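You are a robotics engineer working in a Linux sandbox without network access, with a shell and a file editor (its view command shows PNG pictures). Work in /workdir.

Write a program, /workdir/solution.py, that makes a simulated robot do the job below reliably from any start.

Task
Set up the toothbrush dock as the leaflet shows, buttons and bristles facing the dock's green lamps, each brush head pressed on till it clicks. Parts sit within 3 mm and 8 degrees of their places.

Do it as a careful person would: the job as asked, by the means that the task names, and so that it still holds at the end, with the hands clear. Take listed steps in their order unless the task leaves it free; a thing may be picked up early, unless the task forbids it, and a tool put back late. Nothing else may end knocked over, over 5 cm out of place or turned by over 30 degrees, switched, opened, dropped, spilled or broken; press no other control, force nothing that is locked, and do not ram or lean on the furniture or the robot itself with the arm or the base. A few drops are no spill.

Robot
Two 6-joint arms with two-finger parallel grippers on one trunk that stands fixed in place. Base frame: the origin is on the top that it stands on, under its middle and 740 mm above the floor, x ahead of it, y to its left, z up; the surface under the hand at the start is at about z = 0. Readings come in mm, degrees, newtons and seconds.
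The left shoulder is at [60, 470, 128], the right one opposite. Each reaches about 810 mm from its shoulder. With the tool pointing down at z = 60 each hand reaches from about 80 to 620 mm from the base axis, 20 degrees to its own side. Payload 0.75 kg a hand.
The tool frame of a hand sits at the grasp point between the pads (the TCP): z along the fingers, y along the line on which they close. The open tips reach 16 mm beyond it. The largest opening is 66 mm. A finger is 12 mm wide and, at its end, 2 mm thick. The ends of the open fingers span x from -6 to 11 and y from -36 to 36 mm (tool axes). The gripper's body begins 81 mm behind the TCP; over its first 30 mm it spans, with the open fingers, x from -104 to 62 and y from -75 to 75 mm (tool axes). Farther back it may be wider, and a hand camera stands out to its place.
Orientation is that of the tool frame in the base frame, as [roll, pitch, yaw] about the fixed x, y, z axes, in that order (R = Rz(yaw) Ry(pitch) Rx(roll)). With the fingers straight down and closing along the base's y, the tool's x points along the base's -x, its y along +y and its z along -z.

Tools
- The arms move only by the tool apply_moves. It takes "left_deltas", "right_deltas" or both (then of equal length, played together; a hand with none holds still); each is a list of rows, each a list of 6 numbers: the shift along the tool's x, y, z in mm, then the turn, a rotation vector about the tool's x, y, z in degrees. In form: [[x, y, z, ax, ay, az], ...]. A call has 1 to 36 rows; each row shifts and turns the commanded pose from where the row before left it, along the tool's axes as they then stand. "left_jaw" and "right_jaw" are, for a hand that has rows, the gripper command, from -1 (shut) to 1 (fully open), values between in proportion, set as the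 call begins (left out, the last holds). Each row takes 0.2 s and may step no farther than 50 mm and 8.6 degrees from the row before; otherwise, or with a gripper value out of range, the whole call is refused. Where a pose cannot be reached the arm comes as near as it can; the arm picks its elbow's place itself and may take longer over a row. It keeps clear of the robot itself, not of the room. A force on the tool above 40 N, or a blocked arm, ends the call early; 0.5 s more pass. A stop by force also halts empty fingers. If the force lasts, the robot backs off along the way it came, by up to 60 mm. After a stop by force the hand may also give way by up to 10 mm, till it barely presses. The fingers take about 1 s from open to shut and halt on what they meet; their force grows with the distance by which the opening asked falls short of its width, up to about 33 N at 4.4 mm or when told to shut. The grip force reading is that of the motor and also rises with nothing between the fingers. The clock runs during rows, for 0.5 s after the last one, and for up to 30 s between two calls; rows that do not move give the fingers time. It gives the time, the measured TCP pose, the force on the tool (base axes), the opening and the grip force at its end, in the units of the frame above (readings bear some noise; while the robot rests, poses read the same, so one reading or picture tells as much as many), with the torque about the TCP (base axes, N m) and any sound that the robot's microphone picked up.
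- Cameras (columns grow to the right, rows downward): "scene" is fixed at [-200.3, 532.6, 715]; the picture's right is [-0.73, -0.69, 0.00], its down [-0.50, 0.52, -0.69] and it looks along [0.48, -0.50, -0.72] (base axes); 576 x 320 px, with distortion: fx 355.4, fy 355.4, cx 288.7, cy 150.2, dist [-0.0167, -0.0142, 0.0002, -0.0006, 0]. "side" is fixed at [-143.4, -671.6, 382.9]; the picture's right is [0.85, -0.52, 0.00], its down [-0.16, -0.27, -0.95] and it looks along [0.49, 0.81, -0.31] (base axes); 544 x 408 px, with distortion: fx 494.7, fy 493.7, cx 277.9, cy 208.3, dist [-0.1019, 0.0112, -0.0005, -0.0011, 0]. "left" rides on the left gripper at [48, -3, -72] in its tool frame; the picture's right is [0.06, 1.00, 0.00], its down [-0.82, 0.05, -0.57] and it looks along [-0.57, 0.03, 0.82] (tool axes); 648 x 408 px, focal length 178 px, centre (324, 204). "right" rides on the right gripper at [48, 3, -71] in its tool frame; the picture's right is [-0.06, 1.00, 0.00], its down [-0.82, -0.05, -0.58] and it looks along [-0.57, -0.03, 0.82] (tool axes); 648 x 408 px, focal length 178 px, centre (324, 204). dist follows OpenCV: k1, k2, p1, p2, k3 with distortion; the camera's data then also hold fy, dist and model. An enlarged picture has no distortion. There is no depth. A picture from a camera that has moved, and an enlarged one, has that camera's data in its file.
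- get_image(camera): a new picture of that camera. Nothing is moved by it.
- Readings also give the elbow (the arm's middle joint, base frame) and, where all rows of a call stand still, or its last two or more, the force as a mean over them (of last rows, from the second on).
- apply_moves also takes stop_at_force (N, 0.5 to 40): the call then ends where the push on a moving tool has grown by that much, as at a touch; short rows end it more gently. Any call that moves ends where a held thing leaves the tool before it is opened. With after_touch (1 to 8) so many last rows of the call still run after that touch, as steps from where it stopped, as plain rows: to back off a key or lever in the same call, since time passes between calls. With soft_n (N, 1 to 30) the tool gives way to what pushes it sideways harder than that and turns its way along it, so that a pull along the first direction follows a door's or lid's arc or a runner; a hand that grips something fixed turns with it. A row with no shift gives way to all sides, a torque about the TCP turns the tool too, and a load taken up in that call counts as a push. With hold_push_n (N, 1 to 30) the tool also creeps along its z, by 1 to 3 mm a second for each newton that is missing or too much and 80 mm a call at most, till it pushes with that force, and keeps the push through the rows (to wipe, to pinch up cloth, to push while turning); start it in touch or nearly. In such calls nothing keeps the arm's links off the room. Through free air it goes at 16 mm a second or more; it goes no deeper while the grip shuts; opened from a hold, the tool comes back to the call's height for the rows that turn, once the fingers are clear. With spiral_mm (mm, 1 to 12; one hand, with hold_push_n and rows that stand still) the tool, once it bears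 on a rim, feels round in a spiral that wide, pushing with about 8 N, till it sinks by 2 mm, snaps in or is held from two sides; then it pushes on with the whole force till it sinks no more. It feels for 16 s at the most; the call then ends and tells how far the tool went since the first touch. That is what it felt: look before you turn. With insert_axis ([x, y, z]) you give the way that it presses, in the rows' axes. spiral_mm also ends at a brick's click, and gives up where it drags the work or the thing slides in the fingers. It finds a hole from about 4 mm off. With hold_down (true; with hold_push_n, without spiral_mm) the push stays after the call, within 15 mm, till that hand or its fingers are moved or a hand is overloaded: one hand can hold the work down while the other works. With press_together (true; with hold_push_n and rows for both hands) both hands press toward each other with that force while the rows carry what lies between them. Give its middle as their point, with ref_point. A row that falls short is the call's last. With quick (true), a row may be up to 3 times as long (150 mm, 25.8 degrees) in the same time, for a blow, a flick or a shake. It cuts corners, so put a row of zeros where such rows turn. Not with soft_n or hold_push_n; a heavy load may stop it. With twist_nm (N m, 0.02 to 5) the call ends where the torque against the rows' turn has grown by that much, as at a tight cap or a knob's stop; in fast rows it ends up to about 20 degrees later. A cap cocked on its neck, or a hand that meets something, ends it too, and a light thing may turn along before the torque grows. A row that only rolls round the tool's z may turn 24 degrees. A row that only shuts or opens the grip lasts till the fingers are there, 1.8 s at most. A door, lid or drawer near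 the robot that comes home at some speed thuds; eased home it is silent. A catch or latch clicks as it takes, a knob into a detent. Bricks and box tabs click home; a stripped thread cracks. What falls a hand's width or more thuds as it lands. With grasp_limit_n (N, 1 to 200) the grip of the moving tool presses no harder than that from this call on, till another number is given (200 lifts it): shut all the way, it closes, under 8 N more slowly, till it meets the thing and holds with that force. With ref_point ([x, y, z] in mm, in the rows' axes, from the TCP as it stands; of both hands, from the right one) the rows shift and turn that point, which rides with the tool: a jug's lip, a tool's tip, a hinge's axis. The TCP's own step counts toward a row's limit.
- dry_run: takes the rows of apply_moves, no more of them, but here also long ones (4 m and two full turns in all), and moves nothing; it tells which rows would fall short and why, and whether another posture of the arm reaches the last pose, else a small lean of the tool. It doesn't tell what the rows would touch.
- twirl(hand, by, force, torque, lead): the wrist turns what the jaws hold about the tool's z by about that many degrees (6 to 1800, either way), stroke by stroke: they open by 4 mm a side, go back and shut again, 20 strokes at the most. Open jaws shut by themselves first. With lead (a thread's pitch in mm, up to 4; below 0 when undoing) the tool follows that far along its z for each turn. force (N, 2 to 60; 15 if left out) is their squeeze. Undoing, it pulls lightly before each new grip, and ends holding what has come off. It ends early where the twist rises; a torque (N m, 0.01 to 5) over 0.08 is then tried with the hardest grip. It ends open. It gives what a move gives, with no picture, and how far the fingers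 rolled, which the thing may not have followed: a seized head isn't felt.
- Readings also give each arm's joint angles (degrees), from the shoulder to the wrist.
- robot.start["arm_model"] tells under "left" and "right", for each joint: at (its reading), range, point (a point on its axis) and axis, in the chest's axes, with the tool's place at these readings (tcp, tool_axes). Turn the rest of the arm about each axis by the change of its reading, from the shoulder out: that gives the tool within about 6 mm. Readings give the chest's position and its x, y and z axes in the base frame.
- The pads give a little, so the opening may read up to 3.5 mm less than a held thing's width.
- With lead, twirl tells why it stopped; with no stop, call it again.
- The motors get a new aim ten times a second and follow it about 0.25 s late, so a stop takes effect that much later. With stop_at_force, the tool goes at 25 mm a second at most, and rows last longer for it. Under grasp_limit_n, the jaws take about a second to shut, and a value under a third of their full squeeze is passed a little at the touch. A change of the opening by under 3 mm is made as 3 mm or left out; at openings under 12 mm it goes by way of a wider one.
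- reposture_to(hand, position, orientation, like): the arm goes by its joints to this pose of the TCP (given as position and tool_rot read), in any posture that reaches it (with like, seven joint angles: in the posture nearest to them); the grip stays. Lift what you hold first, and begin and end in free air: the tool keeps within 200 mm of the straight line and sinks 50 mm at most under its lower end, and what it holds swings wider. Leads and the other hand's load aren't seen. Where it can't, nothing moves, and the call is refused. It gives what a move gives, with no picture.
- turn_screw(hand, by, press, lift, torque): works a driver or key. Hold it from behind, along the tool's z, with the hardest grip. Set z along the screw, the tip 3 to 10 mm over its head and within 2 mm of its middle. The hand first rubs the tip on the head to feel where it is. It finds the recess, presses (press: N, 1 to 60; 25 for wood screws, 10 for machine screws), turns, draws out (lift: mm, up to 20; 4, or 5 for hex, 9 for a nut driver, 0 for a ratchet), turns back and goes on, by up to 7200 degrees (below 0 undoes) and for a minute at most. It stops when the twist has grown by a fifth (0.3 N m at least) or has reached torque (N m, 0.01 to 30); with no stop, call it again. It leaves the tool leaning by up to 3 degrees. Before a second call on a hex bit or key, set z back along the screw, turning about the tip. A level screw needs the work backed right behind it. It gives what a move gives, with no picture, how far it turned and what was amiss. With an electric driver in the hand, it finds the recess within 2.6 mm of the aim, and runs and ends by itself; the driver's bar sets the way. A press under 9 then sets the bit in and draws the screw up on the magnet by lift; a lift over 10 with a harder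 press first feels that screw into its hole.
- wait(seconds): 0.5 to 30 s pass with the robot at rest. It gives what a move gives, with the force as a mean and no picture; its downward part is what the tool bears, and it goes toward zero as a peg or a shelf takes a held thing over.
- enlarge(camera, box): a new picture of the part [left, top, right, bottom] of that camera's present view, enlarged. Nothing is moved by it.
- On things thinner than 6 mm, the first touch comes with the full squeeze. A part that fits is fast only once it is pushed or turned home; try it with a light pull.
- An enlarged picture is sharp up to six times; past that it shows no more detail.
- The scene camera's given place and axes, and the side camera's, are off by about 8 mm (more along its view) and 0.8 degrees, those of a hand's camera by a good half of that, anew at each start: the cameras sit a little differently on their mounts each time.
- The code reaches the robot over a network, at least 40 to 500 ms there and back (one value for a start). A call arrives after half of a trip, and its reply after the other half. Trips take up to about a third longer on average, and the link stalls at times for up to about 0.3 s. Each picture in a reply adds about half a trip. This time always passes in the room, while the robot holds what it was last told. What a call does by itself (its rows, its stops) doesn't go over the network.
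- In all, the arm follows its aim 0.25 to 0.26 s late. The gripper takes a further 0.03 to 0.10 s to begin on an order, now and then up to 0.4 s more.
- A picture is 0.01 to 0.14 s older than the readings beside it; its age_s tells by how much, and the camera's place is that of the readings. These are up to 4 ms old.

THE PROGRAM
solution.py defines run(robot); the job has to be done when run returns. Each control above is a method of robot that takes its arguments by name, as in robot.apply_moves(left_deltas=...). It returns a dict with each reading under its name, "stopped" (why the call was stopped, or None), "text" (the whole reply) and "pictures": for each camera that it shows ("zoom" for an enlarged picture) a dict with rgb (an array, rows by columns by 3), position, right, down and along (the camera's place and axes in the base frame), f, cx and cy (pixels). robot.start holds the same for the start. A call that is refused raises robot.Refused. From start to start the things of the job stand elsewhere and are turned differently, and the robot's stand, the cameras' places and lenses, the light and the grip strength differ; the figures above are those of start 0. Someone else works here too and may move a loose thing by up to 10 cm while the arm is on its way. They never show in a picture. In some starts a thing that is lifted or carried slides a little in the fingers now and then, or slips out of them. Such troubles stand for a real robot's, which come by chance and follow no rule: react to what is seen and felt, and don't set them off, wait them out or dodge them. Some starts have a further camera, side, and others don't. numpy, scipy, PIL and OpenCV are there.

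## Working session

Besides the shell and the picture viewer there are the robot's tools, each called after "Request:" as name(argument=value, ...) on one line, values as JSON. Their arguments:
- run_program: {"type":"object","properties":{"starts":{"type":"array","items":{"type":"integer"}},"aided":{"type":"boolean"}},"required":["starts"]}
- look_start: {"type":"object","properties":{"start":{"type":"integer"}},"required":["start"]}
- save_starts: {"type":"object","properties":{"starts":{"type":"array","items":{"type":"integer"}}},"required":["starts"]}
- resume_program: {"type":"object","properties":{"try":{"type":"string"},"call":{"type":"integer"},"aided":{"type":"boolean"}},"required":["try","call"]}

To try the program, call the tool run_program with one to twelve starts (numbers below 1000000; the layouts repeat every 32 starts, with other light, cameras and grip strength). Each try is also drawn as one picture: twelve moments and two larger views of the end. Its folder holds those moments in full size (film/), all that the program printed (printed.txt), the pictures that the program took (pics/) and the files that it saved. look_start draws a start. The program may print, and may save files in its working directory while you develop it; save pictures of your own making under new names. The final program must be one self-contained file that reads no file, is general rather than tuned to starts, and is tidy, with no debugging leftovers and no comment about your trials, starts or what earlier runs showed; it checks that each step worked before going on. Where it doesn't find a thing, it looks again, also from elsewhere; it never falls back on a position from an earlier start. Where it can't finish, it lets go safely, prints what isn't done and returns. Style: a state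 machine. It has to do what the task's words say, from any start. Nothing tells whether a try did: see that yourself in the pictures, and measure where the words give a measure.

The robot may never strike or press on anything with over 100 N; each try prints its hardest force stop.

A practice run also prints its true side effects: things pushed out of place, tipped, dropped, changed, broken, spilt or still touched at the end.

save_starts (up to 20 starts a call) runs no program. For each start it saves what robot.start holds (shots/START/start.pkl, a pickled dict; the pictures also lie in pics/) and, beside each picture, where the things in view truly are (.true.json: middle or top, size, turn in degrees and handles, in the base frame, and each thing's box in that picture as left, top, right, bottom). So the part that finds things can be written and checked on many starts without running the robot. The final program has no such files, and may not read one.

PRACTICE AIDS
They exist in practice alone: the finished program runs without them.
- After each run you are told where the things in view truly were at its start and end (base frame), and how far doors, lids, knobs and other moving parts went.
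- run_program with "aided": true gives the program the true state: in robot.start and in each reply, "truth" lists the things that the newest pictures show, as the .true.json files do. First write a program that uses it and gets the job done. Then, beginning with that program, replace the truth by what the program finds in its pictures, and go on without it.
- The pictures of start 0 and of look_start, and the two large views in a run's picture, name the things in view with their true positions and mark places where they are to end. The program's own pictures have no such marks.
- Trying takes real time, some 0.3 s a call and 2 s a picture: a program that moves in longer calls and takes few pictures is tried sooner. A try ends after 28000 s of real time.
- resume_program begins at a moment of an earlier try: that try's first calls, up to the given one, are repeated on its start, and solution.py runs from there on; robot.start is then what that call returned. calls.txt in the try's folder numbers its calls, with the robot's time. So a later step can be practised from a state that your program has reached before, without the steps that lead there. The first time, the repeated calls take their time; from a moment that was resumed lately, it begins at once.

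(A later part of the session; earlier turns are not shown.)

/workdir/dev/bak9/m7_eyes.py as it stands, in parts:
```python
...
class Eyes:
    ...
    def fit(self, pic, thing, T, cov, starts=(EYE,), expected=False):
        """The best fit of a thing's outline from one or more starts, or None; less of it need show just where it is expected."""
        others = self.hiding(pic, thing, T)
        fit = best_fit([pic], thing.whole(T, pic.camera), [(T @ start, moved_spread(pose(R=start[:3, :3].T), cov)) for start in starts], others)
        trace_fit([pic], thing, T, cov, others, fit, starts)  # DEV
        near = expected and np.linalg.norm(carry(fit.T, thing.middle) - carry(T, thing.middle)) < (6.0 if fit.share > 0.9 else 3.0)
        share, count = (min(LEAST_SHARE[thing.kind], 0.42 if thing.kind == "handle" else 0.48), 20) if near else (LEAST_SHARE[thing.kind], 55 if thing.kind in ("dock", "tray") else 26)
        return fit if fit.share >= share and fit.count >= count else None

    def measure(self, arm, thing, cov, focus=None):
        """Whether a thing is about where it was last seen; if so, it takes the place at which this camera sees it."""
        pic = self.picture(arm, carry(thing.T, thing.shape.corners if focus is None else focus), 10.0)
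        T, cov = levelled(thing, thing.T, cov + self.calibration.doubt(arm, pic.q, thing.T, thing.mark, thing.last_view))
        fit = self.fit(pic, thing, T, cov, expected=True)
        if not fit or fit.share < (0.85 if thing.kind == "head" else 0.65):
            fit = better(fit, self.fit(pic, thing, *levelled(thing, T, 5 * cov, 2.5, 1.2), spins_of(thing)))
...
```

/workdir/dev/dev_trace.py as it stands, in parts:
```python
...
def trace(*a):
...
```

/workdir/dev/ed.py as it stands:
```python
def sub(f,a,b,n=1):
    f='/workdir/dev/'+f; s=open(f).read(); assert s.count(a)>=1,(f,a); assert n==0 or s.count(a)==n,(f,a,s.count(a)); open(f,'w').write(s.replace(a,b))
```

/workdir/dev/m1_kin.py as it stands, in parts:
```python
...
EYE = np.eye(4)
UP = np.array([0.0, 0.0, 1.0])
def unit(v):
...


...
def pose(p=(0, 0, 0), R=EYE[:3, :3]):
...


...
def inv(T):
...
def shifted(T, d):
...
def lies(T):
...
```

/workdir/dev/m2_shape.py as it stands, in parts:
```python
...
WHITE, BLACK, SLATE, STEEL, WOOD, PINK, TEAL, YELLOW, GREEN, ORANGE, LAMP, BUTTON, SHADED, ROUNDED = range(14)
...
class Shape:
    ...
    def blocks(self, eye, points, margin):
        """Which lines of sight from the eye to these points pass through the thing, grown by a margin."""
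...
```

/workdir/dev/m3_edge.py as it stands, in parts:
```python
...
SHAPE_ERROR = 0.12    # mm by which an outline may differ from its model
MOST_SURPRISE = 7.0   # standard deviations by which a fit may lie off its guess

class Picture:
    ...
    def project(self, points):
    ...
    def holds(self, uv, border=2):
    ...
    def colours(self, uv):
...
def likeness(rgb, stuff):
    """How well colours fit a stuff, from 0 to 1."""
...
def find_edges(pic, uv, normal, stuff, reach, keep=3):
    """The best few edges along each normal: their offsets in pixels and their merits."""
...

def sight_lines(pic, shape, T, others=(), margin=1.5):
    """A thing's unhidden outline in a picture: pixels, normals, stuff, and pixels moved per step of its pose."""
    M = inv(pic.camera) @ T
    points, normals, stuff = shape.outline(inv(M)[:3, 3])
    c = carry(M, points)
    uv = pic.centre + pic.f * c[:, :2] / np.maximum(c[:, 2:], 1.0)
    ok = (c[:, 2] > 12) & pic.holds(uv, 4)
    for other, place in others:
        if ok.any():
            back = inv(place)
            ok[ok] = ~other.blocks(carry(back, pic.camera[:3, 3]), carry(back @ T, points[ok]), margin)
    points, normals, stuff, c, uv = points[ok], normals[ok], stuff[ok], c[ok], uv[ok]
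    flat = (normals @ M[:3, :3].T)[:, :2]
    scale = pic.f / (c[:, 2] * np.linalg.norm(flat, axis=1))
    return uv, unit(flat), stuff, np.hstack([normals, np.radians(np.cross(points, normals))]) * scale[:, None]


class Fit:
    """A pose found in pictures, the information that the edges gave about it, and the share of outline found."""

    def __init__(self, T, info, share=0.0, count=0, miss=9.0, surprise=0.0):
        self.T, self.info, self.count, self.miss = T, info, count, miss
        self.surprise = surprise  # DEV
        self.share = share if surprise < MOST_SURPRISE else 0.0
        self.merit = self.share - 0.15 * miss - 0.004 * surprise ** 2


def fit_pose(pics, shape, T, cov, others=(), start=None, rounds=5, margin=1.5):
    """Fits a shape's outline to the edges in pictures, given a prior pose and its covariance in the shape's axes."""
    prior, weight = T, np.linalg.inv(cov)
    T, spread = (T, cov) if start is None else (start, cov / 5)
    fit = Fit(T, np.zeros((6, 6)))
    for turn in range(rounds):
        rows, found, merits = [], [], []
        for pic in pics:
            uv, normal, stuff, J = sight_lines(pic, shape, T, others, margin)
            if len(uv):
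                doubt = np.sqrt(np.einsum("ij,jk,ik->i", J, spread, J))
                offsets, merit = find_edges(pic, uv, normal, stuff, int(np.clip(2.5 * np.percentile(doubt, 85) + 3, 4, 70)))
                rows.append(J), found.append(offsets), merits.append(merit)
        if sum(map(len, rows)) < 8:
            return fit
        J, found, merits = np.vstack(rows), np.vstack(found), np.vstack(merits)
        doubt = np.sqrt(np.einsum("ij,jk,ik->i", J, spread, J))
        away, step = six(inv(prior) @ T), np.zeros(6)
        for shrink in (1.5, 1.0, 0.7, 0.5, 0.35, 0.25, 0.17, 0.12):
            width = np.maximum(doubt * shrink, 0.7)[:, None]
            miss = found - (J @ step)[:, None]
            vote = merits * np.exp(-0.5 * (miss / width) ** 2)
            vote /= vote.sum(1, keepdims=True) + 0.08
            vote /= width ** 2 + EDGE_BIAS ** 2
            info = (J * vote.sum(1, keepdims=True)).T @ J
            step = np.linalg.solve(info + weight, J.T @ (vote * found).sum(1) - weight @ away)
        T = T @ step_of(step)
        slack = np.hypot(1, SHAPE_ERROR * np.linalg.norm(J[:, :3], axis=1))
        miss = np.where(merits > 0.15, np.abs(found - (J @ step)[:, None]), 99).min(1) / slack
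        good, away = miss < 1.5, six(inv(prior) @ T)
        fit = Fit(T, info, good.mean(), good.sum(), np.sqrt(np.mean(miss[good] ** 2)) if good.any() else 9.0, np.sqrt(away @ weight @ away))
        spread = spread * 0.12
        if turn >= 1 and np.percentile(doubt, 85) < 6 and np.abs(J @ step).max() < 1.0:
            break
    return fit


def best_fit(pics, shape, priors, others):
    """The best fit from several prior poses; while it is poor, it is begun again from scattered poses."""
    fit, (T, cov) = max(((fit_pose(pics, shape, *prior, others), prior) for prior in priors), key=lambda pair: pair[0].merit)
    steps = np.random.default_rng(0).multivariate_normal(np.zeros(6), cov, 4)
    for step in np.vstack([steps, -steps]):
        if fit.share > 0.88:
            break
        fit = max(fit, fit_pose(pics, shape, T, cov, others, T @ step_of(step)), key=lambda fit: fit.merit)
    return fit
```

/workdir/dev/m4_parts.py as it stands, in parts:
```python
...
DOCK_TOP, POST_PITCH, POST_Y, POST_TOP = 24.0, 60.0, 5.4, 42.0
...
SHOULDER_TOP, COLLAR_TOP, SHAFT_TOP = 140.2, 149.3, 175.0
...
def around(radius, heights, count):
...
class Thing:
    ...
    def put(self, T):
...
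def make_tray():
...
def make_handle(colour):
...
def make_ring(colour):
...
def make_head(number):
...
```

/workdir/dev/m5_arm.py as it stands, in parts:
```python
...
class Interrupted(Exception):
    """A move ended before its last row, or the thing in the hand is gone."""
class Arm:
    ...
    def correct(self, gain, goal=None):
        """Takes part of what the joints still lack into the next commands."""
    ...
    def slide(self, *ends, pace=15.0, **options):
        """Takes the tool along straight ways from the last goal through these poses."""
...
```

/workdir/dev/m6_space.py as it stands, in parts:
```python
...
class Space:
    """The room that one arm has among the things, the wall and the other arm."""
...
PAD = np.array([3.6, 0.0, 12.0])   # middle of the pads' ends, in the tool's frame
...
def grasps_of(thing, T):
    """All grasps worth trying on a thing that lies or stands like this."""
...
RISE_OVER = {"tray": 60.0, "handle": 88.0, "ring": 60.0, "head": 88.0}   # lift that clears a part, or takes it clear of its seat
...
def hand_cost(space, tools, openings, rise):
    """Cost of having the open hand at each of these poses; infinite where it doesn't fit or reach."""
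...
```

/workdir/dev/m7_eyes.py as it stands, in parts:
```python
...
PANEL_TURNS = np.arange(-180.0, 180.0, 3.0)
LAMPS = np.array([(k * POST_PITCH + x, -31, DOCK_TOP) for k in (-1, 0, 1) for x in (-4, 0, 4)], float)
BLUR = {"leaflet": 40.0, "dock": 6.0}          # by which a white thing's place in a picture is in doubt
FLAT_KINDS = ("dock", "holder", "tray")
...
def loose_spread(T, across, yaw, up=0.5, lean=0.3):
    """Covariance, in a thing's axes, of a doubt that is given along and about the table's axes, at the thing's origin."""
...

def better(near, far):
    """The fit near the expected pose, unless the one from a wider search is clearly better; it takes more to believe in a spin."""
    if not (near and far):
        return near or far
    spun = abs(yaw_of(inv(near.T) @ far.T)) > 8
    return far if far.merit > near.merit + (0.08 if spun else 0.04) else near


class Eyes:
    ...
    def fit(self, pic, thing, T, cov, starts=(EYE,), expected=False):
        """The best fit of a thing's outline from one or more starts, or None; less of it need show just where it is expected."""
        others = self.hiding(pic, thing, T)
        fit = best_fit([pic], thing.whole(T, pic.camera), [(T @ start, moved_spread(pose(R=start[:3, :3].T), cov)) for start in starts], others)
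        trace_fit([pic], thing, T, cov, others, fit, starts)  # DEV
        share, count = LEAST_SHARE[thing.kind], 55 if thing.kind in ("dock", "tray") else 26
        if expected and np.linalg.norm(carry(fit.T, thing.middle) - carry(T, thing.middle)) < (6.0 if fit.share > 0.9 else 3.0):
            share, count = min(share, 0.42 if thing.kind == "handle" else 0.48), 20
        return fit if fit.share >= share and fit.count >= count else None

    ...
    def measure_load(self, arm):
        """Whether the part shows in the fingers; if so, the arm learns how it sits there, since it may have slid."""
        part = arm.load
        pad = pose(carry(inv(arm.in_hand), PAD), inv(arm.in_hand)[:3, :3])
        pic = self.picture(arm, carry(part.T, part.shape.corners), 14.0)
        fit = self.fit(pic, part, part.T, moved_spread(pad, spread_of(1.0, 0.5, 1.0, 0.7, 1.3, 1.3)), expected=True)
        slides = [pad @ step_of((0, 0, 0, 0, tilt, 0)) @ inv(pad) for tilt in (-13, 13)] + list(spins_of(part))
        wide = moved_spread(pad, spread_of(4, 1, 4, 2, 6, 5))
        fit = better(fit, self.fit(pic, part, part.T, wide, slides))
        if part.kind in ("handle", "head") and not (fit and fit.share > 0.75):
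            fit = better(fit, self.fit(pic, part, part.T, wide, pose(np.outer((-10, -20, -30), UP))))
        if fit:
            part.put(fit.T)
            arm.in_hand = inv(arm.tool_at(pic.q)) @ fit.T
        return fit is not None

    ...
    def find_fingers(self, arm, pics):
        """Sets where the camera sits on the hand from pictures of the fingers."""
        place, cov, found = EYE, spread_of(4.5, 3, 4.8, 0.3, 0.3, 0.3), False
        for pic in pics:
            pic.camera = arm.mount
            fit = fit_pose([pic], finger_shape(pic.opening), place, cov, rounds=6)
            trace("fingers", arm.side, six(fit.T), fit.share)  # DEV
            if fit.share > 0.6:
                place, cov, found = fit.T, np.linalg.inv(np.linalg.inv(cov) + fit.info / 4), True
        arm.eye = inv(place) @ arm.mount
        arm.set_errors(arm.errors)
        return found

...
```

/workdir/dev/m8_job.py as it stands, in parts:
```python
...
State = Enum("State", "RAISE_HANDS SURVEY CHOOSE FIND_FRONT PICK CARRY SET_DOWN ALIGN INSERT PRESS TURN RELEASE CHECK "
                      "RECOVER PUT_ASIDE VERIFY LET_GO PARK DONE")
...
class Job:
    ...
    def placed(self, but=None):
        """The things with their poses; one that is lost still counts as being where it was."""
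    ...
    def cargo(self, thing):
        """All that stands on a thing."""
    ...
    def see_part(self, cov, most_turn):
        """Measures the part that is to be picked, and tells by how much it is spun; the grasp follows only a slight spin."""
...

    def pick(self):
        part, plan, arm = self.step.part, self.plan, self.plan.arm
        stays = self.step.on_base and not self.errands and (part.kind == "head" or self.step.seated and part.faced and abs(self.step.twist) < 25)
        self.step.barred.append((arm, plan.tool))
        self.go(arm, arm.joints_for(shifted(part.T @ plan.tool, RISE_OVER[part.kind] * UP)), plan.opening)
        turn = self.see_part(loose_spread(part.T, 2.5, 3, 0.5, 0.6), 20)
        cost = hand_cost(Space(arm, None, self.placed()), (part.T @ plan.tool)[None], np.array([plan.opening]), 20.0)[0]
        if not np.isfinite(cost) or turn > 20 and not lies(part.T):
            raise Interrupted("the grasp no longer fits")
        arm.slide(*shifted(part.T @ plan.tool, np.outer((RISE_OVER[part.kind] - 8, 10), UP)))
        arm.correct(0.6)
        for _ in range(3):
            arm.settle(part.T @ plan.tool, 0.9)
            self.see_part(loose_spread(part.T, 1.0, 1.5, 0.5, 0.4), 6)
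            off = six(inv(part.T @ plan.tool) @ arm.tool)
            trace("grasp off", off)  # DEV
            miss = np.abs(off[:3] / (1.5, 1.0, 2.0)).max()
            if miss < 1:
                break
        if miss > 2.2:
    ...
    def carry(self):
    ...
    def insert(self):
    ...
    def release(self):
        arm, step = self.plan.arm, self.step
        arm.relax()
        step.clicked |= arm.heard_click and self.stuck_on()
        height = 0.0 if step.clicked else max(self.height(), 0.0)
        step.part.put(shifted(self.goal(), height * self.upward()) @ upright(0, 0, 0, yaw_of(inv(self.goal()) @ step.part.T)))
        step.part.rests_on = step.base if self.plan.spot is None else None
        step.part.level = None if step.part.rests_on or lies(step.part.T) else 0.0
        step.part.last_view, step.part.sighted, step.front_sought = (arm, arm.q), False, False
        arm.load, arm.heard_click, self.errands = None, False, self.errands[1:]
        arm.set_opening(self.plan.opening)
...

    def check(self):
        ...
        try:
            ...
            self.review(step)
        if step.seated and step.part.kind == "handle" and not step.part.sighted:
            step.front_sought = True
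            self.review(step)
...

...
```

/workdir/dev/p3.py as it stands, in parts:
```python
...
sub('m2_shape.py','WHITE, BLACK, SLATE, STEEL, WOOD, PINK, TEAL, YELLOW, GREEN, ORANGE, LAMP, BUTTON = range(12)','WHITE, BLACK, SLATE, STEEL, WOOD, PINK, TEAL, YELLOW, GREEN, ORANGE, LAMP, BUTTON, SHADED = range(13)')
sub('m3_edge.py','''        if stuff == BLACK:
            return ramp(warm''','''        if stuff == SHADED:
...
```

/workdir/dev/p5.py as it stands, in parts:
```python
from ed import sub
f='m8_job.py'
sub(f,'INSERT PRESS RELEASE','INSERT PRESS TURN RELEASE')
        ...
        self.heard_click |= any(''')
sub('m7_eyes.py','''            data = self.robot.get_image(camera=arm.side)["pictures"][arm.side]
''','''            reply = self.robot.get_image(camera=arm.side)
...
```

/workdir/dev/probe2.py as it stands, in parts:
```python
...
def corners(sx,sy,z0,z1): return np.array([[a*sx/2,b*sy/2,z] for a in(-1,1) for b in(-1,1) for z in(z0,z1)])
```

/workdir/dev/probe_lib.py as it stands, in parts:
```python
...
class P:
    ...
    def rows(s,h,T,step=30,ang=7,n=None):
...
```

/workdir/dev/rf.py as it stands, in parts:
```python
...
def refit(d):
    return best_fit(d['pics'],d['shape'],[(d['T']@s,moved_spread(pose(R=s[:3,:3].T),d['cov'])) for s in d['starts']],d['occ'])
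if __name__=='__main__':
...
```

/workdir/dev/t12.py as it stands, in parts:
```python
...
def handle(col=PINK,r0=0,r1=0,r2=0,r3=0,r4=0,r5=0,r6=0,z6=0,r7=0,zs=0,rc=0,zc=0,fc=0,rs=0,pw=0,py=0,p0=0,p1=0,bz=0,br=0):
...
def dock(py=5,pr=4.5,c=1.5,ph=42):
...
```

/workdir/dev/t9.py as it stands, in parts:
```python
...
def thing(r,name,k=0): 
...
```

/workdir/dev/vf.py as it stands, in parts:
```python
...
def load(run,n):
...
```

```bash
cd /workdir/dev; cat > t83.py <<'EOF'
from t80 import *
L=pickle.load(open('/tmp/hl.pkl','rb'))
BODY=np.vstack([around(13.9,[90],12),around(13.25,[115],12),around(12.4,[130],12),around(9,[140.2],12)])
NORM=np.vstack([around(1,[0,0,0],12)[np.argsort(np.tile(np.arange(3),12),kind='stable')],np.tile(UP,(12,1))])
res={}
for x in L:
    if 'handle' not in x[0]: continue
    d=load(x[2],x[3]); pic=d['pics'][0]; T=d['fit']; eye=pic.camera[:3,3]
    pts=carry(T,BODY); uv=pic.project(pts)
    seen=((unit(carry(inv(T),eye)-BODY)*NORM).sum(1)>0.12)&pic.holds(uv)
    for shape,place in d['occ']+[(TH[k].shape,T@o) for k,o in d['riders']]:
        seen&=~shape.blocks(carry(inv(place),eye),carry(inv(place),pts),1.5)
    c=pic.colours(uv[seen]) if seen.any() else np.zeros((1,3))
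    c=c.reshape(-1,3)
    res.setdefault(x[0],[]).append((seen.sum(),likeness(c,PINK).mean(),likeness(c,TEAL).mean(),x[1],x[2],x[3]))
for k,v in res.items():
    a=np.array([r[:3] for r in v],float); q=[0,1,5,50,95,99,100]
    print(k,'n',np.percentile(a[:,0],q),'\n   pink',np.percentile(a[a[:,0]>3,1],q).round(2),'\n   teal',np.percentile(a[a[:,0]>3,2],q).round(2))
    j={'pink handle':1,'teal handle':2}.get(k)
    print([(r[0],round(float(r[1]),2),round(float(r[2]),2))+r[3:] for r in sorted(v,key=lambda r:r[j] if j else -max(r[1:3]))[:4]])
EOF
sed -i 's/c=pic.colours(uv\[seen\]) if/c=pic.colours(uv[seen][None]) if/' t83.py; time python3 t83.py
```

```text
black handle n [ 0.  0.  0. 21. 27. 27. 30.] 
   pink [0.   0.   0.   0.   0.04 0.09 0.13] 
   teal [0. 0. 0. 0. 0. 0. 0.]
[(np.int64(17), 0.13, 0.0, 'VERIFY', '039_start66', '199'), (np.int64(15), 0.1, 0.0, 'VERIFY', '042_start89', '233'), (np.int64(15), 0.1, 0.0, 'VERIFY', '039_start57', '217'), (np.int64(15), 0.09, 0.0, 'VERIFY', '043_start78', '185')]
pink handle n [ 0.  0.  0. 20. 27. 27. 28.] 
   pink [0.48 0.65 0.75 0.85 1.   1.   1.  ] 
   teal [0. 0. 0. 0. 0. 0. 0.]
[(np.int64(0), 0.0, 0.0, 'CHECK', '041_start64', '185'), (np.int64(0), 0.0, 0.0, 'CHECK', '041_start65', '197'), (np.int64(0), 0.0, 0.0, 'CHECK', '041_start68', '172'), (np.int64(0), 0.0, 0.0, 'CHECK', '041_start69', '159')]
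teal handle n [ 0.  0.  0. 20. 27. 27. 27.] 
   pink [0. 0. 0. 0. 0. 0. 0.] 
   teal [0.35 0.41 0.62 0.8  0.93 1.   1.  ]
[(np.int64(0), 0.0, 0.0, 'CHECK', '041_start64', '145'), (np.int64(0), 0.0, 0.0, 'CHECK', '041_start64', '205'), (np.int64(0), 0.0, 0.0, 'CHECK', '041_start68', '137'), (np.int64(0), 0.0, 0.0, 'CHECK', '041_start69', '170')]
real	0m9.682s
user	0m8.622s
sys	0m0.888s
```

```bash
cd /workdir/dev; grep -n "sight_lines(" *.py | grep -v "^t[0-9]\|^p[0-9]\|^e[0-9]\|old" | cut -c1-150; cat > /tmp/e3.py <<'EOF'
from ed import sub
sub('m3_edge.py','''MOST_SURPRISE = 7.0 ''','''END_FROM = 75.0       # mm from the middle of a long thing, beyond which only its ends lie across it
MOST_SURPRISE = 7.0 ''')
sub('m3_edge.py','''pixels, normals, stuff, and pixels moved per step of its pose."""''','''pixels, normals, stuff, pixels moved per step of its pose, and which are its ends."""''')
sub('m3_edge.py','''    return uv, unit(flat), stuff, np.hstack([normals, np.radians(np.cross(points, normals))]) * scale[:, None]
''','''    at_end = (np.abs(points[:, 0]) > END_FROM) & (np.abs(normals[:, 0]) > 0.4)
    return uv, unit(flat), stuff, np.hstack([normals, np.radians(np.cross(points, normals))]) * scale[:, None], at_end
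''')
sub('m3_edge.py','''    """A pose found in pictures, the information that the edges gave about it, and the share of outline found."""

    def __init__(self, T, info, share=0.0, count=0, miss=9.0, surprise=0.0):
        self.T, self.info, self.count, self.miss = T, info, count, miss
        self.surprise = surprise  # DEV
        self.share = share if surprise < MOST_SURPRISE else 0.0
''','''    """A pose found in a picture, the information that the edges gave about it, and which points of the outline were found."""

    def __init__(self, T, info, found=(), ends=(), miss=9.0, surprise=0.0):
        self.T, self.info, self.count, self.ends, self.miss = T, info, np.sum(found), ends, miss
        self.surprise = surprise  # DEV
        self.share = np.mean(found) if self.count and surprise < MOST_SURPRISE else 0.0
''')
sub('m3_edge.py','''def fit_pose(pics, shape, T, cov, others=(), start=None, rounds=5, margin=1.5):
    """Fits a shape's outline to the edges in pictures, given''','''def fit_pose(pic, shape, T, cov, others=(), start=None, rounds=5):
    """Fits a shape's outline to the edges in a picture, given''')
sub('m3_edge.py','''        rows, found, merits = [], [], []
        for pic in pics:
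            uv, normal, stuff, J = sight_lines(pic, shape, T, others, margin)
            if len(uv):
                doubt = np.sqrt(np.einsum("ij,jk,ik->i", J, spread, J))
                offsets, merit = find_edges(pic, uv, normal, stuff, int(np.clip(2.5 * np.percentile(doubt, 85) + 3, 4, 70)))
                rows.append(J), found.append(offsets), merits.append(merit)
        if sum(map(len, rows)) < 8:
            return fit
        J, found, merits = np.vstack(rows), np.vstack(found), np.vstack(merits)
        doubt = np.sqrt(np.einsum("ij,jk,ik->i", J, spread, J))
''','''        uv, normal, stuff, J, at_end = sight_lines(pic, shape, T, others)
        if len(uv) < 8:
            return fit
        doubt = np.sqrt(np.einsum("ij,jk,ik->i", J, spread, J))
        found, merits = find_edges(pic, uv, normal, stuff, int(np.clip(2.5 * np.percentile(doubt, 85) + 3, 4, 70)))
''')
sub('m3_edge.py','''fit = Fit(T, info, good.mean(), good.sum(), np.sqrt''','''fit = Fit(T, info, good, good[at_end], np.sqrt''')
sub('m3_edge.py','''def best_fit(pics, shape, priors, others):''','''def best_fit(pic, shape, priors, others):''')
sub('m3_edge.py','''((fit_pose(pics, shape, *prior''','''((fit_pose(pic, shape, *prior''')
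sub('m3_edge.py','''max(fit, fit_pose(pics, shape''','''max(fit, fit_pose(pic, shape''')
sub('m3_edge.py','''def sight_lines(pic, shape, T, others=(), margin=1.5):''','''def sight_lines(pic, shape, T, others):''')
sub('m3_edge.py','''carry(back @ T, points[ok]), margin)''','''carry(back @ T, points[ok]), 1.5)''')
sub('m7_eyes.py','''fit = fit_pose([pic], finger_shape''','''fit = fit_pose(pic, finger_shape''')
sub('m7_eyes.py','''fit = best_fit([pic], thing''','''fit = best_fit(pic, thing''')
sub('m7_eyes.py','''        if expected and np.linalg.norm(carry(fit.T, thing.middle) - carry(T, thing.middle)) < (6.0 if fit.share > 0.9 else 3.0):
            share, count = min(share, 0.42 if thing.kind == "handle" else 0.48), 20
''','''        near = expected and np.linalg.norm(carry(fit.T, thing.middle) - carry(T, thing.middle)) < (6.0 if fit.share > 0.9 else 3.0)
        if near:
            share, count = min(share, 0.42 if thing.kind == "handle" else 0.48), 20
        if thing.kind in FLAT_KINDS and not (np.mean(fit.ends) > 0.3 if len(fit.ends) >= 8 else near):
            trace("REJECT ends", len(fit.ends), np.sum(fit.ends))  # DEV
            return None   # its sides and holes would also fit somewhere along it
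        if thing.kind == "handle" and thing is not pic.arm.load and not has_its_colour(pic, thing, fit.T, others):
            trace("REJECT colour")  # DEV
            return None
''')
sub('m7_eyes.py','''LAMPS = np.array''','''BODY = np.vstack([around(radius, [height], 12) for radius, height in ((13.9, 90), (13.25, 115), (12.4, 130), (9, SHOULDER_TOP))])
BODY_NORMALS = np.where(BODY[:, 2:] < SHOULDER_TOP, unit(BODY * (1, 1, 0)), UP)
LAMPS = np.array''')
sub('m7_eyes.py','''def better(near, far):''','''def has_its_colour(pic, handle, T, others):
    """Whether the body at this pose, as far as it shows, has the colour of this handle and not that of another."""
    eye, points = pic.camera[:3, 3], carry(T, BODY)
    uv = pic.project(points)
    seen = ((unit(carry(inv(T), eye) - BODY) * BODY_NORMALS).sum(1) > 0.12) & pic.holds(uv)
    for shape, place in others + [(rider.shape, T @ offset) for rider, offset in handle.riders.items()]:
        seen &= ~shape.blocks(carry(inv(place), eye), carry(inv(place), points), 1.5)
    if seen.sum() < 6:
        return True
    shares = {stuff: likeness(pic.colours(uv[None, seen]), stuff).mean() for stuff in (PINK, TEAL)}
    return all(share > 0.18 if stuff == handle.stuff else share < 0.3 for stuff, share in shares.items())


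def better(near, far):''')
sub('m7_eyes.py','''        if part.kind in ("handle", "head") and not (fit and fit.share > 0.75):
            fit = better(fit, self.fit(pic, part, part.T, wide, pose(np.outer((-10, -20, -30), UP))))
''','''        if part.kind != "ring" and not (fit and fit.share > 0.75):
            slips = np.outer((-60, -45, -30, -15, 15, 30, 45, 60), (1, 0, 0)) if part.kind == "tray" else np.outer((-10, -20, -30), UP)
            fit = better(fit, self.fit(pic, part, part.T, wide, pose(slips)))
''')
sub('m8_job.py','''        step.part.last_view, step.part.sighted, step.front_sought = (arm, arm.q), False, False
''','''        step.part.last_view, step.part.fell_at = (arm, arm.q), step.part.T[:3, 3]
        step.part.sighted = step.front_sought = False
''')
sub('m8_job.py','''        if step.seated and step.part.kind == "handle" and not step.part.sighted:
            step.front_sought = True''','''        if step.seated and step.base is self.dock and not step.part.sighted:
            step.front_sought = True''')
sub('m8_job.py','''        turn = self.see_part(loose_spread(part.T, 2.5, 3, 0.5, 0.6), 20)
        cost = hand_cost(Space(arm, None, self.placed()), (part.T @ plan.tool)[None], np.array([plan.opening]), 20.0)[0]
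        if not np.isfinite(cost) or turn > 20 and not lies(part.T):
            raise Interrupted("the grasp no longer fits")
        arm.slide(*shifted(part.T @ plan.tool, np.outer((RISE_OVER[part.kind] - 8, 10), UP)))
        arm.correct(0.6)
''','''        self.approach()
''')
sub('m8_job.py','''    def pick(self):
''','''    def approach(self):
        """Brings the open fingers down round the part, with a last look while they are still clear of it."""
        part, plan, arm = self.step.part, self.plan, self.plan.arm
        height, clear = RISE_OVER[part.kind], carry(part.T, part.shape.corners)[:, 2].max() + 14 - carry(part.T @ plan.tool, PAD)[2]
        for lower in (clear, 10) if 18 < clear < height - 25 else (10,):
            turn = self.see_part(loose_spread(part.T, 2.5, 3, 0.5, 0.6), 20)
            cost = hand_cost(Space(arm, None, self.placed()), (part.T @ plan.tool)[None], np.array([plan.opening]), 20.0)[0]
            if not np.isfinite(cost) or turn > 20 and not lies(part.T):
                raise Interrupted("the grasp no longer fits")
            arm.slide(*shifted(part.T @ plan.tool, np.outer((height - 8, lower), UP)))
            height = lower + 4
        arm.correct(0.6)

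    def pick(self):
''')
EOF
PYTHONPATH=. python3 /tmp/e3.py; sed -i "s/return best_fit(d\['pics'\],/return best_fit(d['pics'][0],/" rf.py; grep -n "sight_lines" dbg.py; python3 - <<'EOF'
import sys; sys.path.insert(0,'/workdir/dev')
from m8_job import *
for mk in (make_tray(),make_ring(GREEN),make_head(1),make_handle(PINK)):
    g=grasps_of(mk,EYE); z=carry(g.tools,PAD[None])[:,0,2]; c=mk.shape.corners[:,2].max()+14-z; print(mk.kind,c.min(),c.max(),RISE_OVER[mk.kind])
EOF
```

```text
dbg.py:8:        uv,n,st,J=sight_lines(pic,shape,T,[o for o in others if o[0] is not shape or not np.allclose(o[1],T)])
dbg.py:24:                uv,n,st,J=sight_lines(pic,S,f.T,o.get('others',()))
dbg.py:30:                    u2=sight_lines(pic,S2,f.T)[0]
final_v1.py:458:def sight_lines(pic, shape, T, others=(), margin=1.5):
final_v1.py:492:            uv, normal, stuff, J = sight_lines(pic, shape, T, others, margin)
final_v1.py:1575:        uv = sight_lines(lens, thing.whole(thing.T, lens.camera), thing.T, others)[0]
m3_edge.py:105:def sight_lines(pic, shape, T, others=(), margin=1.5):
m3_edge.py:140:            uv, normal, stuff, J = sight_lines(pic, shape, T, others, margin)
m7_eyes.py:253:        uv = sight_lines(lens, thing.whole(thing.T, lens.camera), thing.T, others)[0]
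8:        uv,n,st,J=sight_lines(pic,shape,T,[o for o in others if o[0] is not shape or not np.allclose(o[1],T)])
24:                uv,n,st,J=sight_lines(pic,S,f.T,o.get('others',()))
30:                    u2=sight_lines(pic,S2,f.T)[0]
tray 17.297300330663756 22.2 60.0
ring 14.797300330663756 17.2 60.0
head 71.14730033066375 73.55 88.0
handle 67.59730033066376 79.0 88.0
```

```bash
cd /workdir/dev; cat > /tmp/e4.py <<'EOF'
from ed import sub
sub('m8_job.py','''[:, 2].max() + 14 - carry(part.T @ plan.tool, PAD)[2]
        for lower in (clear, 10) if 18 < clear < height - 25 else (10,):''','''[:, 2].max() + 20 - carry(part.T @ plan.tool, PAD)[2]
        for lower in (clear, 10) if clear < height - 25 else (10,):''')
sub('dbg.py','uv,n,st,J=sight_lines(pic,shape,T,','uv,n,st,J,_=sight_lines(pic,shape,T,')
EOF
PYTHONPATH=. python3 /tmp/e4.py; sed -n 30,80p dev_trace.py | cut -c1-200; cat > x8.py <<'EOF'
# forced troubles: wrong beliefs stand for things moved along their length
_F = {'n': 0}
_sv = Job.survey
def _shift(job, thing, dx):
    D = thing.T @ pose((dx, 0, 0)) @ inv(thing.T)
    for t in [thing] + job.cargo(thing):
        t.T = D @ t.T; t.mark = None
    trace('FORCED shift', thing.name, dx)
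def _survey(self):
    s = _sv(self)
    if _F['n'] == 0:
        _F['n'] = 1
        mode = int(abs(self.dock.T[0, 3]) // 50) % 2
        _F['mode'] = mode
        _shift(self, self.steps[0].part, 60 if mode else -60)
    return s
Job.survey = _survey
_ch = Job.choose
def _choose(self):
    if self.steps[0].done and _F['n'] == 3:
        _F['n'] = 4
        block = [t for t in self.things if t.name == 'handle block'][0]
        _shift(self, block, 65 if self.steps[1].part.T[1, 3] < 0 or carry(inv(block.T), self.steps[1].part.T[:3, 3])[0] < 0 else -65)
    if self.steps[1].done and self.steps[2].done: return State.PARK
    return _ch(self)
Job.choose = _choose
_ca = Job.carry
def _carry(self):
    if _F['n'] == 1 and self.plan.spot is None:
        _F['n'] = 2
        if _F['mode']:
            _shift(self, self.dock, 60); _F['n'] = 3
        else:
            self.step.offset = pose((60, POST_Y, DOCK_TOP)); trace('FORCED wrong seat')
    return _ca(self)
Job.carry = _carry
_ck = Job.check
def _check(self):
    if _F['n'] == 2:
        _F['n'] = 3
        self.step.offset = pose((0, POST_Y, DOCK_TOP)); self.step.part.put(self.step.seat @ self.goal_turn)
    return _ck(self)
Job.check = _check
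EOF
python3 build.py x8.py
```

```text
    def persistent_id(s, o):
        if isinstance(o, type) and globals().get(o.__name__) is o and o.__module__ == __name__: return ('cls', o.__name__)
        if isinstance(o, _Spy): return ('robot',)
        if isinstance(o, Shape): return ('shape', [t.name + '-' * (t.faceless is o) for t in s.job.things if o in (t.shape, t.faceless)][0])
        if isinstance(o, np.ndarray) and o.size > 200000: return ('big',)
class _In(pickle.Unpickler):
    def __init__(s, f, robot):
        super().__init__(f); s.robot = robot
        L = [make_pole(), make_dock(), make_leaflet(), make_tray(), *make_holders()] + [make_handle(c) for c, _ in BRUSHES] + [make_ring(c) for _, c in BRUSHES] + [make_head(k) for k in (1, 2, 3)]
        s.shapes = {t.name: t.shape for t in L} | {t.name + '-': t.faceless for t in L}
    def persistent_load(s, p):
        return globals()[p[1]] if p[0] == 'cls' else s.robot if p[0] == 'robot' else s.shapes[p[1]] if p[0] == 'shape' else None
def _resume(robot, path):
    job, state, _N['call'], _N['truth'] = _In(open(path, 'rb'), _Spy(robot)).load()
    for t in job.things:
        if not hasattr(t, 'fell_at'): t.fell_at = None
        if not hasattr(t, 'misses'): t.misses = 0
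        if not hasattr(t, 'sighted'): t.sighted = False
    if not hasattr(job, 'leaflet_guess'): job.leaflet_guess = None
    if not hasattr(job, 'errands'): job.errands = []
    _N['fit'] = 1000; job.run(state)
def trace_trouble(e):
    import traceback
    trace('INTERRUPTED', e) if isinstance(e, Interrupted) else trace('BUG', traceback.format_exc())
def trace_plan(job):
    p = job.plan; T = job.step.part.T @ p.tool
    trace('PLAN', job.step.part.name, p.arm.side, f'cost {p.cost:.1f} lean {180 - lean_of(T):.0f}', 'q', p.arm.joints_for(T).round(), 'spot', None if p.spot is None else six(p.spot).round())
def trace_survey(job):
    for t in job.things[1:]:
        if t.T is None: trace('  survey', t.name, None); continue
        c = carry(t.T, t.middle); tr = [x for x in _N['truth'].values() if all(w in x['name'] for w in t.name.split()[:2])]
        tr = min(tr, key=lambda x: np.linalg.norm(x['centre'] - c)) if tr else None
        trace('  survey', t.name, t.T[:3, 3].round(1), round(yaw_of(t.T), 1), round(lean_of(t.T), 1), *(('off', (c - tr['centre'])[:2].round(1), round(wrap(yaw_of(t.T) - tr['yaw']), 1)) if tr else ())
    for a in job.arms: trace('  errors', a.errors)
    for arm, q, seen, w, mark in job.eyes.calibration.sightings: trace('  resid', arm.side[0], mark, q.round(), six(inv(job.eyes.calibration.marks[mark]) @ arm.camera_at(q) @ seen))
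class _Spy:
    def __init__(s, robot): s._r = robot; s.start = robot.start; s.Refused = robot.Refused; s._see(robot.start)
    def _see(s, r):
        _N['t'] = r.get('t', _N['t']); _N['now'] = r.get('truth')
        for x in r.get('truth') or []: _N['truth'][x['name'] + (str(x['centre']) if 'head' in x['name'] else '')] = x
    def __getattr__(s, k):
        def call(**a):
            _N['call'] += 1; r = getattr(s._r, k)(**a); s._see(r); return r
        return call
def trace_views(job, views):
    if _N['call'] < 60: return
    os.makedirs('views', exist_ok=True)
    pickle.dump([dict(png=cv2.imencode('.png', p.raw.astype(np.uint8))[1], gain=(p.rgb.sum((0, 1)) / p.raw.sum((0, 1))), f=p.f, centre=p.centre, camera=p.camera, q=p.q, side=p.arm.side, opening=p.open
2620 lines
```

Request:
run_program(starts=[105,109,106,107], aided=true)

```text
start 105: the program ran to its end; ended at 629 s after 344 calls; force stops 0; side effects: none; picture: runs/046_start105/film.png
truly, at the start (base frame, mm): toothbrush dock middle [280.0, 88.0, 21.0], turned -163.0 degrees; drip tray middle [191.0, 251.0, 8.0], turned -20.0 degrees; pink toothbrush handle middle [192.0, 402.0, 93.0], turned -107.0 degrees; yellow name ring middle [389.0, -245.0, 5.0], turned -45.0 degrees; black toothbrush handle middle [259.0, 514.0, 93.0], turned -143.0 degrees; green name ring middle [234.0, -224.0, 5.0], turned 119.0 degrees; teal toothbrush handle middle [225.0, 457.0, 93.0], turned -111.0 degrees; orange name ring middle [449.0, 29.0, 5.0], turned -147.0 degrees; brush head middle [401.0, -55.0, 50.0], turned -93.0 degrees; brush head middle [398.0, -110.0, 50.0], turned -93.0 degrees; brush head middle [395.0, -165.0, 50.0], turned -93.0 degrees; handle block middle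 [225.0, 458.0, 12.0], turned -121.0 degrees; leaflet middle [599.0, 264.0, 133.0], turned -93.0 degrees; peg board middle [400.0, -110.0, 14.0], turned -93.0 degrees
truly, at the end (base frame, mm): toothbrush dock middle [280.0, 88.0, 21.0], turned -164.0 degrees; drip tray middle [282.0, 83.0, 32.0], turned 17.0 degrees; pink toothbrush handle middle [339.0, 101.0, 116.0], turned -162.0 degrees; yellow name ring middle [389.0, -245.0, 5.0], turned -45.0 degrees; black toothbrush handle middle [281.0, 83.0, 116.0], turned -164.0 degrees; green name ring middle [234.0, -224.0, 5.0], turned 119.0 degrees; teal toothbrush handle middle [225.0, 457.0, 93.0], turned -111.0 degrees; orange name ring middle [449.0, 29.0, 5.0], turned -147.0 degrees; brush head middle [401.0, -55.0, 50.0], turned -93.0 degrees; brush head middle [398.0, -110.0, 50.0], turned -93.0 degrees; brush head middle [395.0, -165.0, 50.0], turned -93.0 degrees; handle block middle [225.0, 459.0, 12.0], turned -121.0 degrees
Not in place: teal handle, green ring, yellow ring, orange ring, brush head 1, brush head 2, brush head 3

start 109: the program ran to its end; ended at 522 s after 308 calls; force stops 0; side effects: none; picture: runs/046_start109/film.png
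truly, at the start (base frame, mm): toothbrush dock middle [226.0, -66.0, 21.0], turned -53.0 degrees; drip tray middle [352.0, 526.0, 8.0], turned -15.0 degrees; pink toothbrush handle middle [473.0, 199.0, 93.0], turned -51.0 degrees; yellow name ring middle [575.0, -236.0, 5.0], turned 92.0 degrees; black toothbrush handle middle [417.0, 316.0, 93.0], turned -87.0 degrees; green name ring middle [422.0, 122.0, 5.0], turned -45.0 degrees; teal toothbrush handle middle [445.0, 258.0, 93.0], turned -57.0 degrees; orange name ring middle [409.0, -87.0, 5.0], turned 67.0 degrees; brush head middle [504.0, -44.0, 50.0], turned -90.0 degrees; brush head middle [504.0, -99.0, 50.0], turned -90.0 degrees; brush head middle [504.0, -154.0, 50.0], turned -90.0 degrees; handle block middle [445.0, 258.0, 12.0], turned -65.0 degrees; peg board middle [506.0, -99.0, 14.0], turned -90.0 degrees; leaflet middle [662.0, 67.0, 133.0], turned -89.0 degrees
truly, at the end (base frame, mm): toothbrush dock middle [226.0, -66.0, 21.0], turned -53.0 degrees; drip tray middle [231.0, -64.0, 32.0], turned -53.0 degrees; pink toothbrush handle middle [194.0, -15.0, 116.0], turned -52.0 degrees; yellow name ring middle [575.0, -236.0, 5.0], turned 92.0 degrees; black toothbrush handle middle [231.0, -63.0, 116.0], turned -53.0 degrees; green name ring middle [422.0, 122.0, 5.0], turned -45.0 degrees; teal toothbrush handle middle [445.0, 258.0, 93.0], turned -57.0 degrees; orange name ring middle [409.0, -87.0, 5.0], turned 67.0 degrees; brush head middle [504.0, -44.0, 50.0], turned -90.0 degrees; brush head middle [504.0, -99.0, 50.0], turned -90.0 degrees; brush head middle [504.0, -154.0, 50.0], turned -90.0 degrees; handle block middle [445.0, 258.0, 12.0], turned -65.0 degrees
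Not in place: teal handle, green ring, yellow ring, orange ring, brush head 1, brush head 2, brush head 3

start 106: the program ran to its end; ended at 644 s after 343 calls; force stops 0; side effects: none; picture: runs/046_start106/film.png
truly, at the start (base frame, mm): toothbrush dock middle [127.0, -212.0, 21.0], turned -83.0 degrees; drip tray middle [358.0, 85.0, 8.0], turned -121.0 degrees; pink toothbrush handle middle [411.0, 252.0, 93.0], turned -88.0 degrees; yellow name ring middle [217.0, -175.0, 5.0], turned -28.0 degrees; black toothbrush handle middle [439.0, 379.0, 93.0], turned -124.0 degrees; green name ring middle [216.0, -244.0, 5.0], turned -14.0 degrees; teal toothbrush handle middle [425.0, 316.0, 93.0], turned -94.0 degrees; orange name ring middle [296.0, -163.0, 5.0], turned 91.0 degrees; brush head middle [386.0, -68.0, 50.0], turned -87.0 degrees; brush head middle [389.0, -123.0, 50.0], turned -87.0 degrees; brush head middle [391.0, -178.0, 50.0], turned -87.0 degrees; peg board middle [391.0, -123.0, 14.0], turned -87.0 degrees; leaflet middle [593.0, -34.0, 133.0], turned -93.0 degrees; handle block middle [425.0, 316.0, 12.0], turned -102.0 degrees
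truly, at the end (base frame, mm): toothbrush dock middle [127.0, -212.0, 21.0], turned -83.0 degrees; drip tray middle [133.0, -211.0, 32.0], turned -82.0 degrees; pink toothbrush handle middle [125.0, -152.0, 116.0], turned -82.0 degrees; yellow name ring middle [217.0, -175.0, 5.0], turned -28.0 degrees; black toothbrush handle middle [132.0, -211.0, 116.0], turned -82.0 degrees; green name ring middle [216.0, -244.0, 5.0], turned -14.0 degrees; teal toothbrush handle middle [425.0, 316.0, 93.0], turned -94.0 degrees; orange name ring middle [296.0, -163.0, 5.0], turned 91.0 degrees; brush head middle [386.0, -68.0, 50.0], turned -87.0 degrees; brush head middle [389.0, -123.0, 50.0], turned -87.0 degrees; brush head middle [391.0, -178.0, 50.0], turned -87.0 degrees; handle block middle [425.0, 316.0, 12.0], turned -102.0 degrees
Not in place: teal handle, green ring, yellow ring, orange ring, brush head 1, brush head 2, brush head 3

start 107: the program ran to its end; ended at 555 s after 292 calls; force stops 0; side effects: none; picture: runs/046_start107/film.png
truly, at the start (base frame, mm): toothbrush dock middle [354.0, 120.0, 21.0], turned 102.0 degrees; drip tray middle [226.0, 398.0, 8.0], turned -158.0 degrees; pink toothbrush handle middle [421.0, 346.0, 93.0], turned -91.0 degrees; yellow name ring middle [242.0, 46.0, 5.0], turned -36.0 degrees; black toothbrush handle middle [453.0, 472.0, 93.0], turned -127.0 degrees; green name ring middle [407.0, -262.0, 5.0], turned -85.0 degrees; teal toothbrush handle middle [437.0, 409.0, 93.0], turned -97.0 degrees; orange name ring middle [230.0, -96.0, 5.0], turned 0.0 degrees; brush head middle [373.0, -51.0, 50.0], turned -107.0 degrees; brush head middle [356.0, -104.0, 50.0], turned -107.0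 degrees; brush head middle [340.0, -156.0, 50.0], turned -107.0 degrees; handle block middle [437.0, 409.0, 12.0], turned -105.0 degrees; peg board middle [358.0, -104.0, 14.0], turned -107.0 degrees
truly, at the end (base frame, mm): toothbrush dock middle [354.0, 120.0, 21.0], turned 102.0 degrees; drip tray middle [349.0, 118.0, 32.0], turned -78.0 degrees; pink toothbrush handle middle [361.0, 60.0, 116.0], turned 101.0 degrees; yellow name ring middle [242.0, 46.0, 5.0], turned -36.0 degrees; black toothbrush handle middle [348.0, 119.0, 116.0], turned 103.0 degrees; green name ring middle [407.0, -262.0, 5.0], turned -85.0 degrees; teal toothbrush handle middle [434.0, 410.0, 93.0], turned -97.0 degrees; orange name ring middle [230.0, -96.0, 5.0], turned 0.0 degrees; brush head middle [373.0, -51.0, 50.0], turned -107.0 degrees; brush head middle [356.0, -104.0, 50.0], turned -107.0 degrees; brush head middle [340.0, -156.0, 50.0], turned -107.0 degrees; handle block middle [434.0, 410.0, 12.0], turned -105.0 degrees
Not in place: teal handle, green ring, yellow ring, orange ring, brush head 1, brush head 2, brush head 3
```

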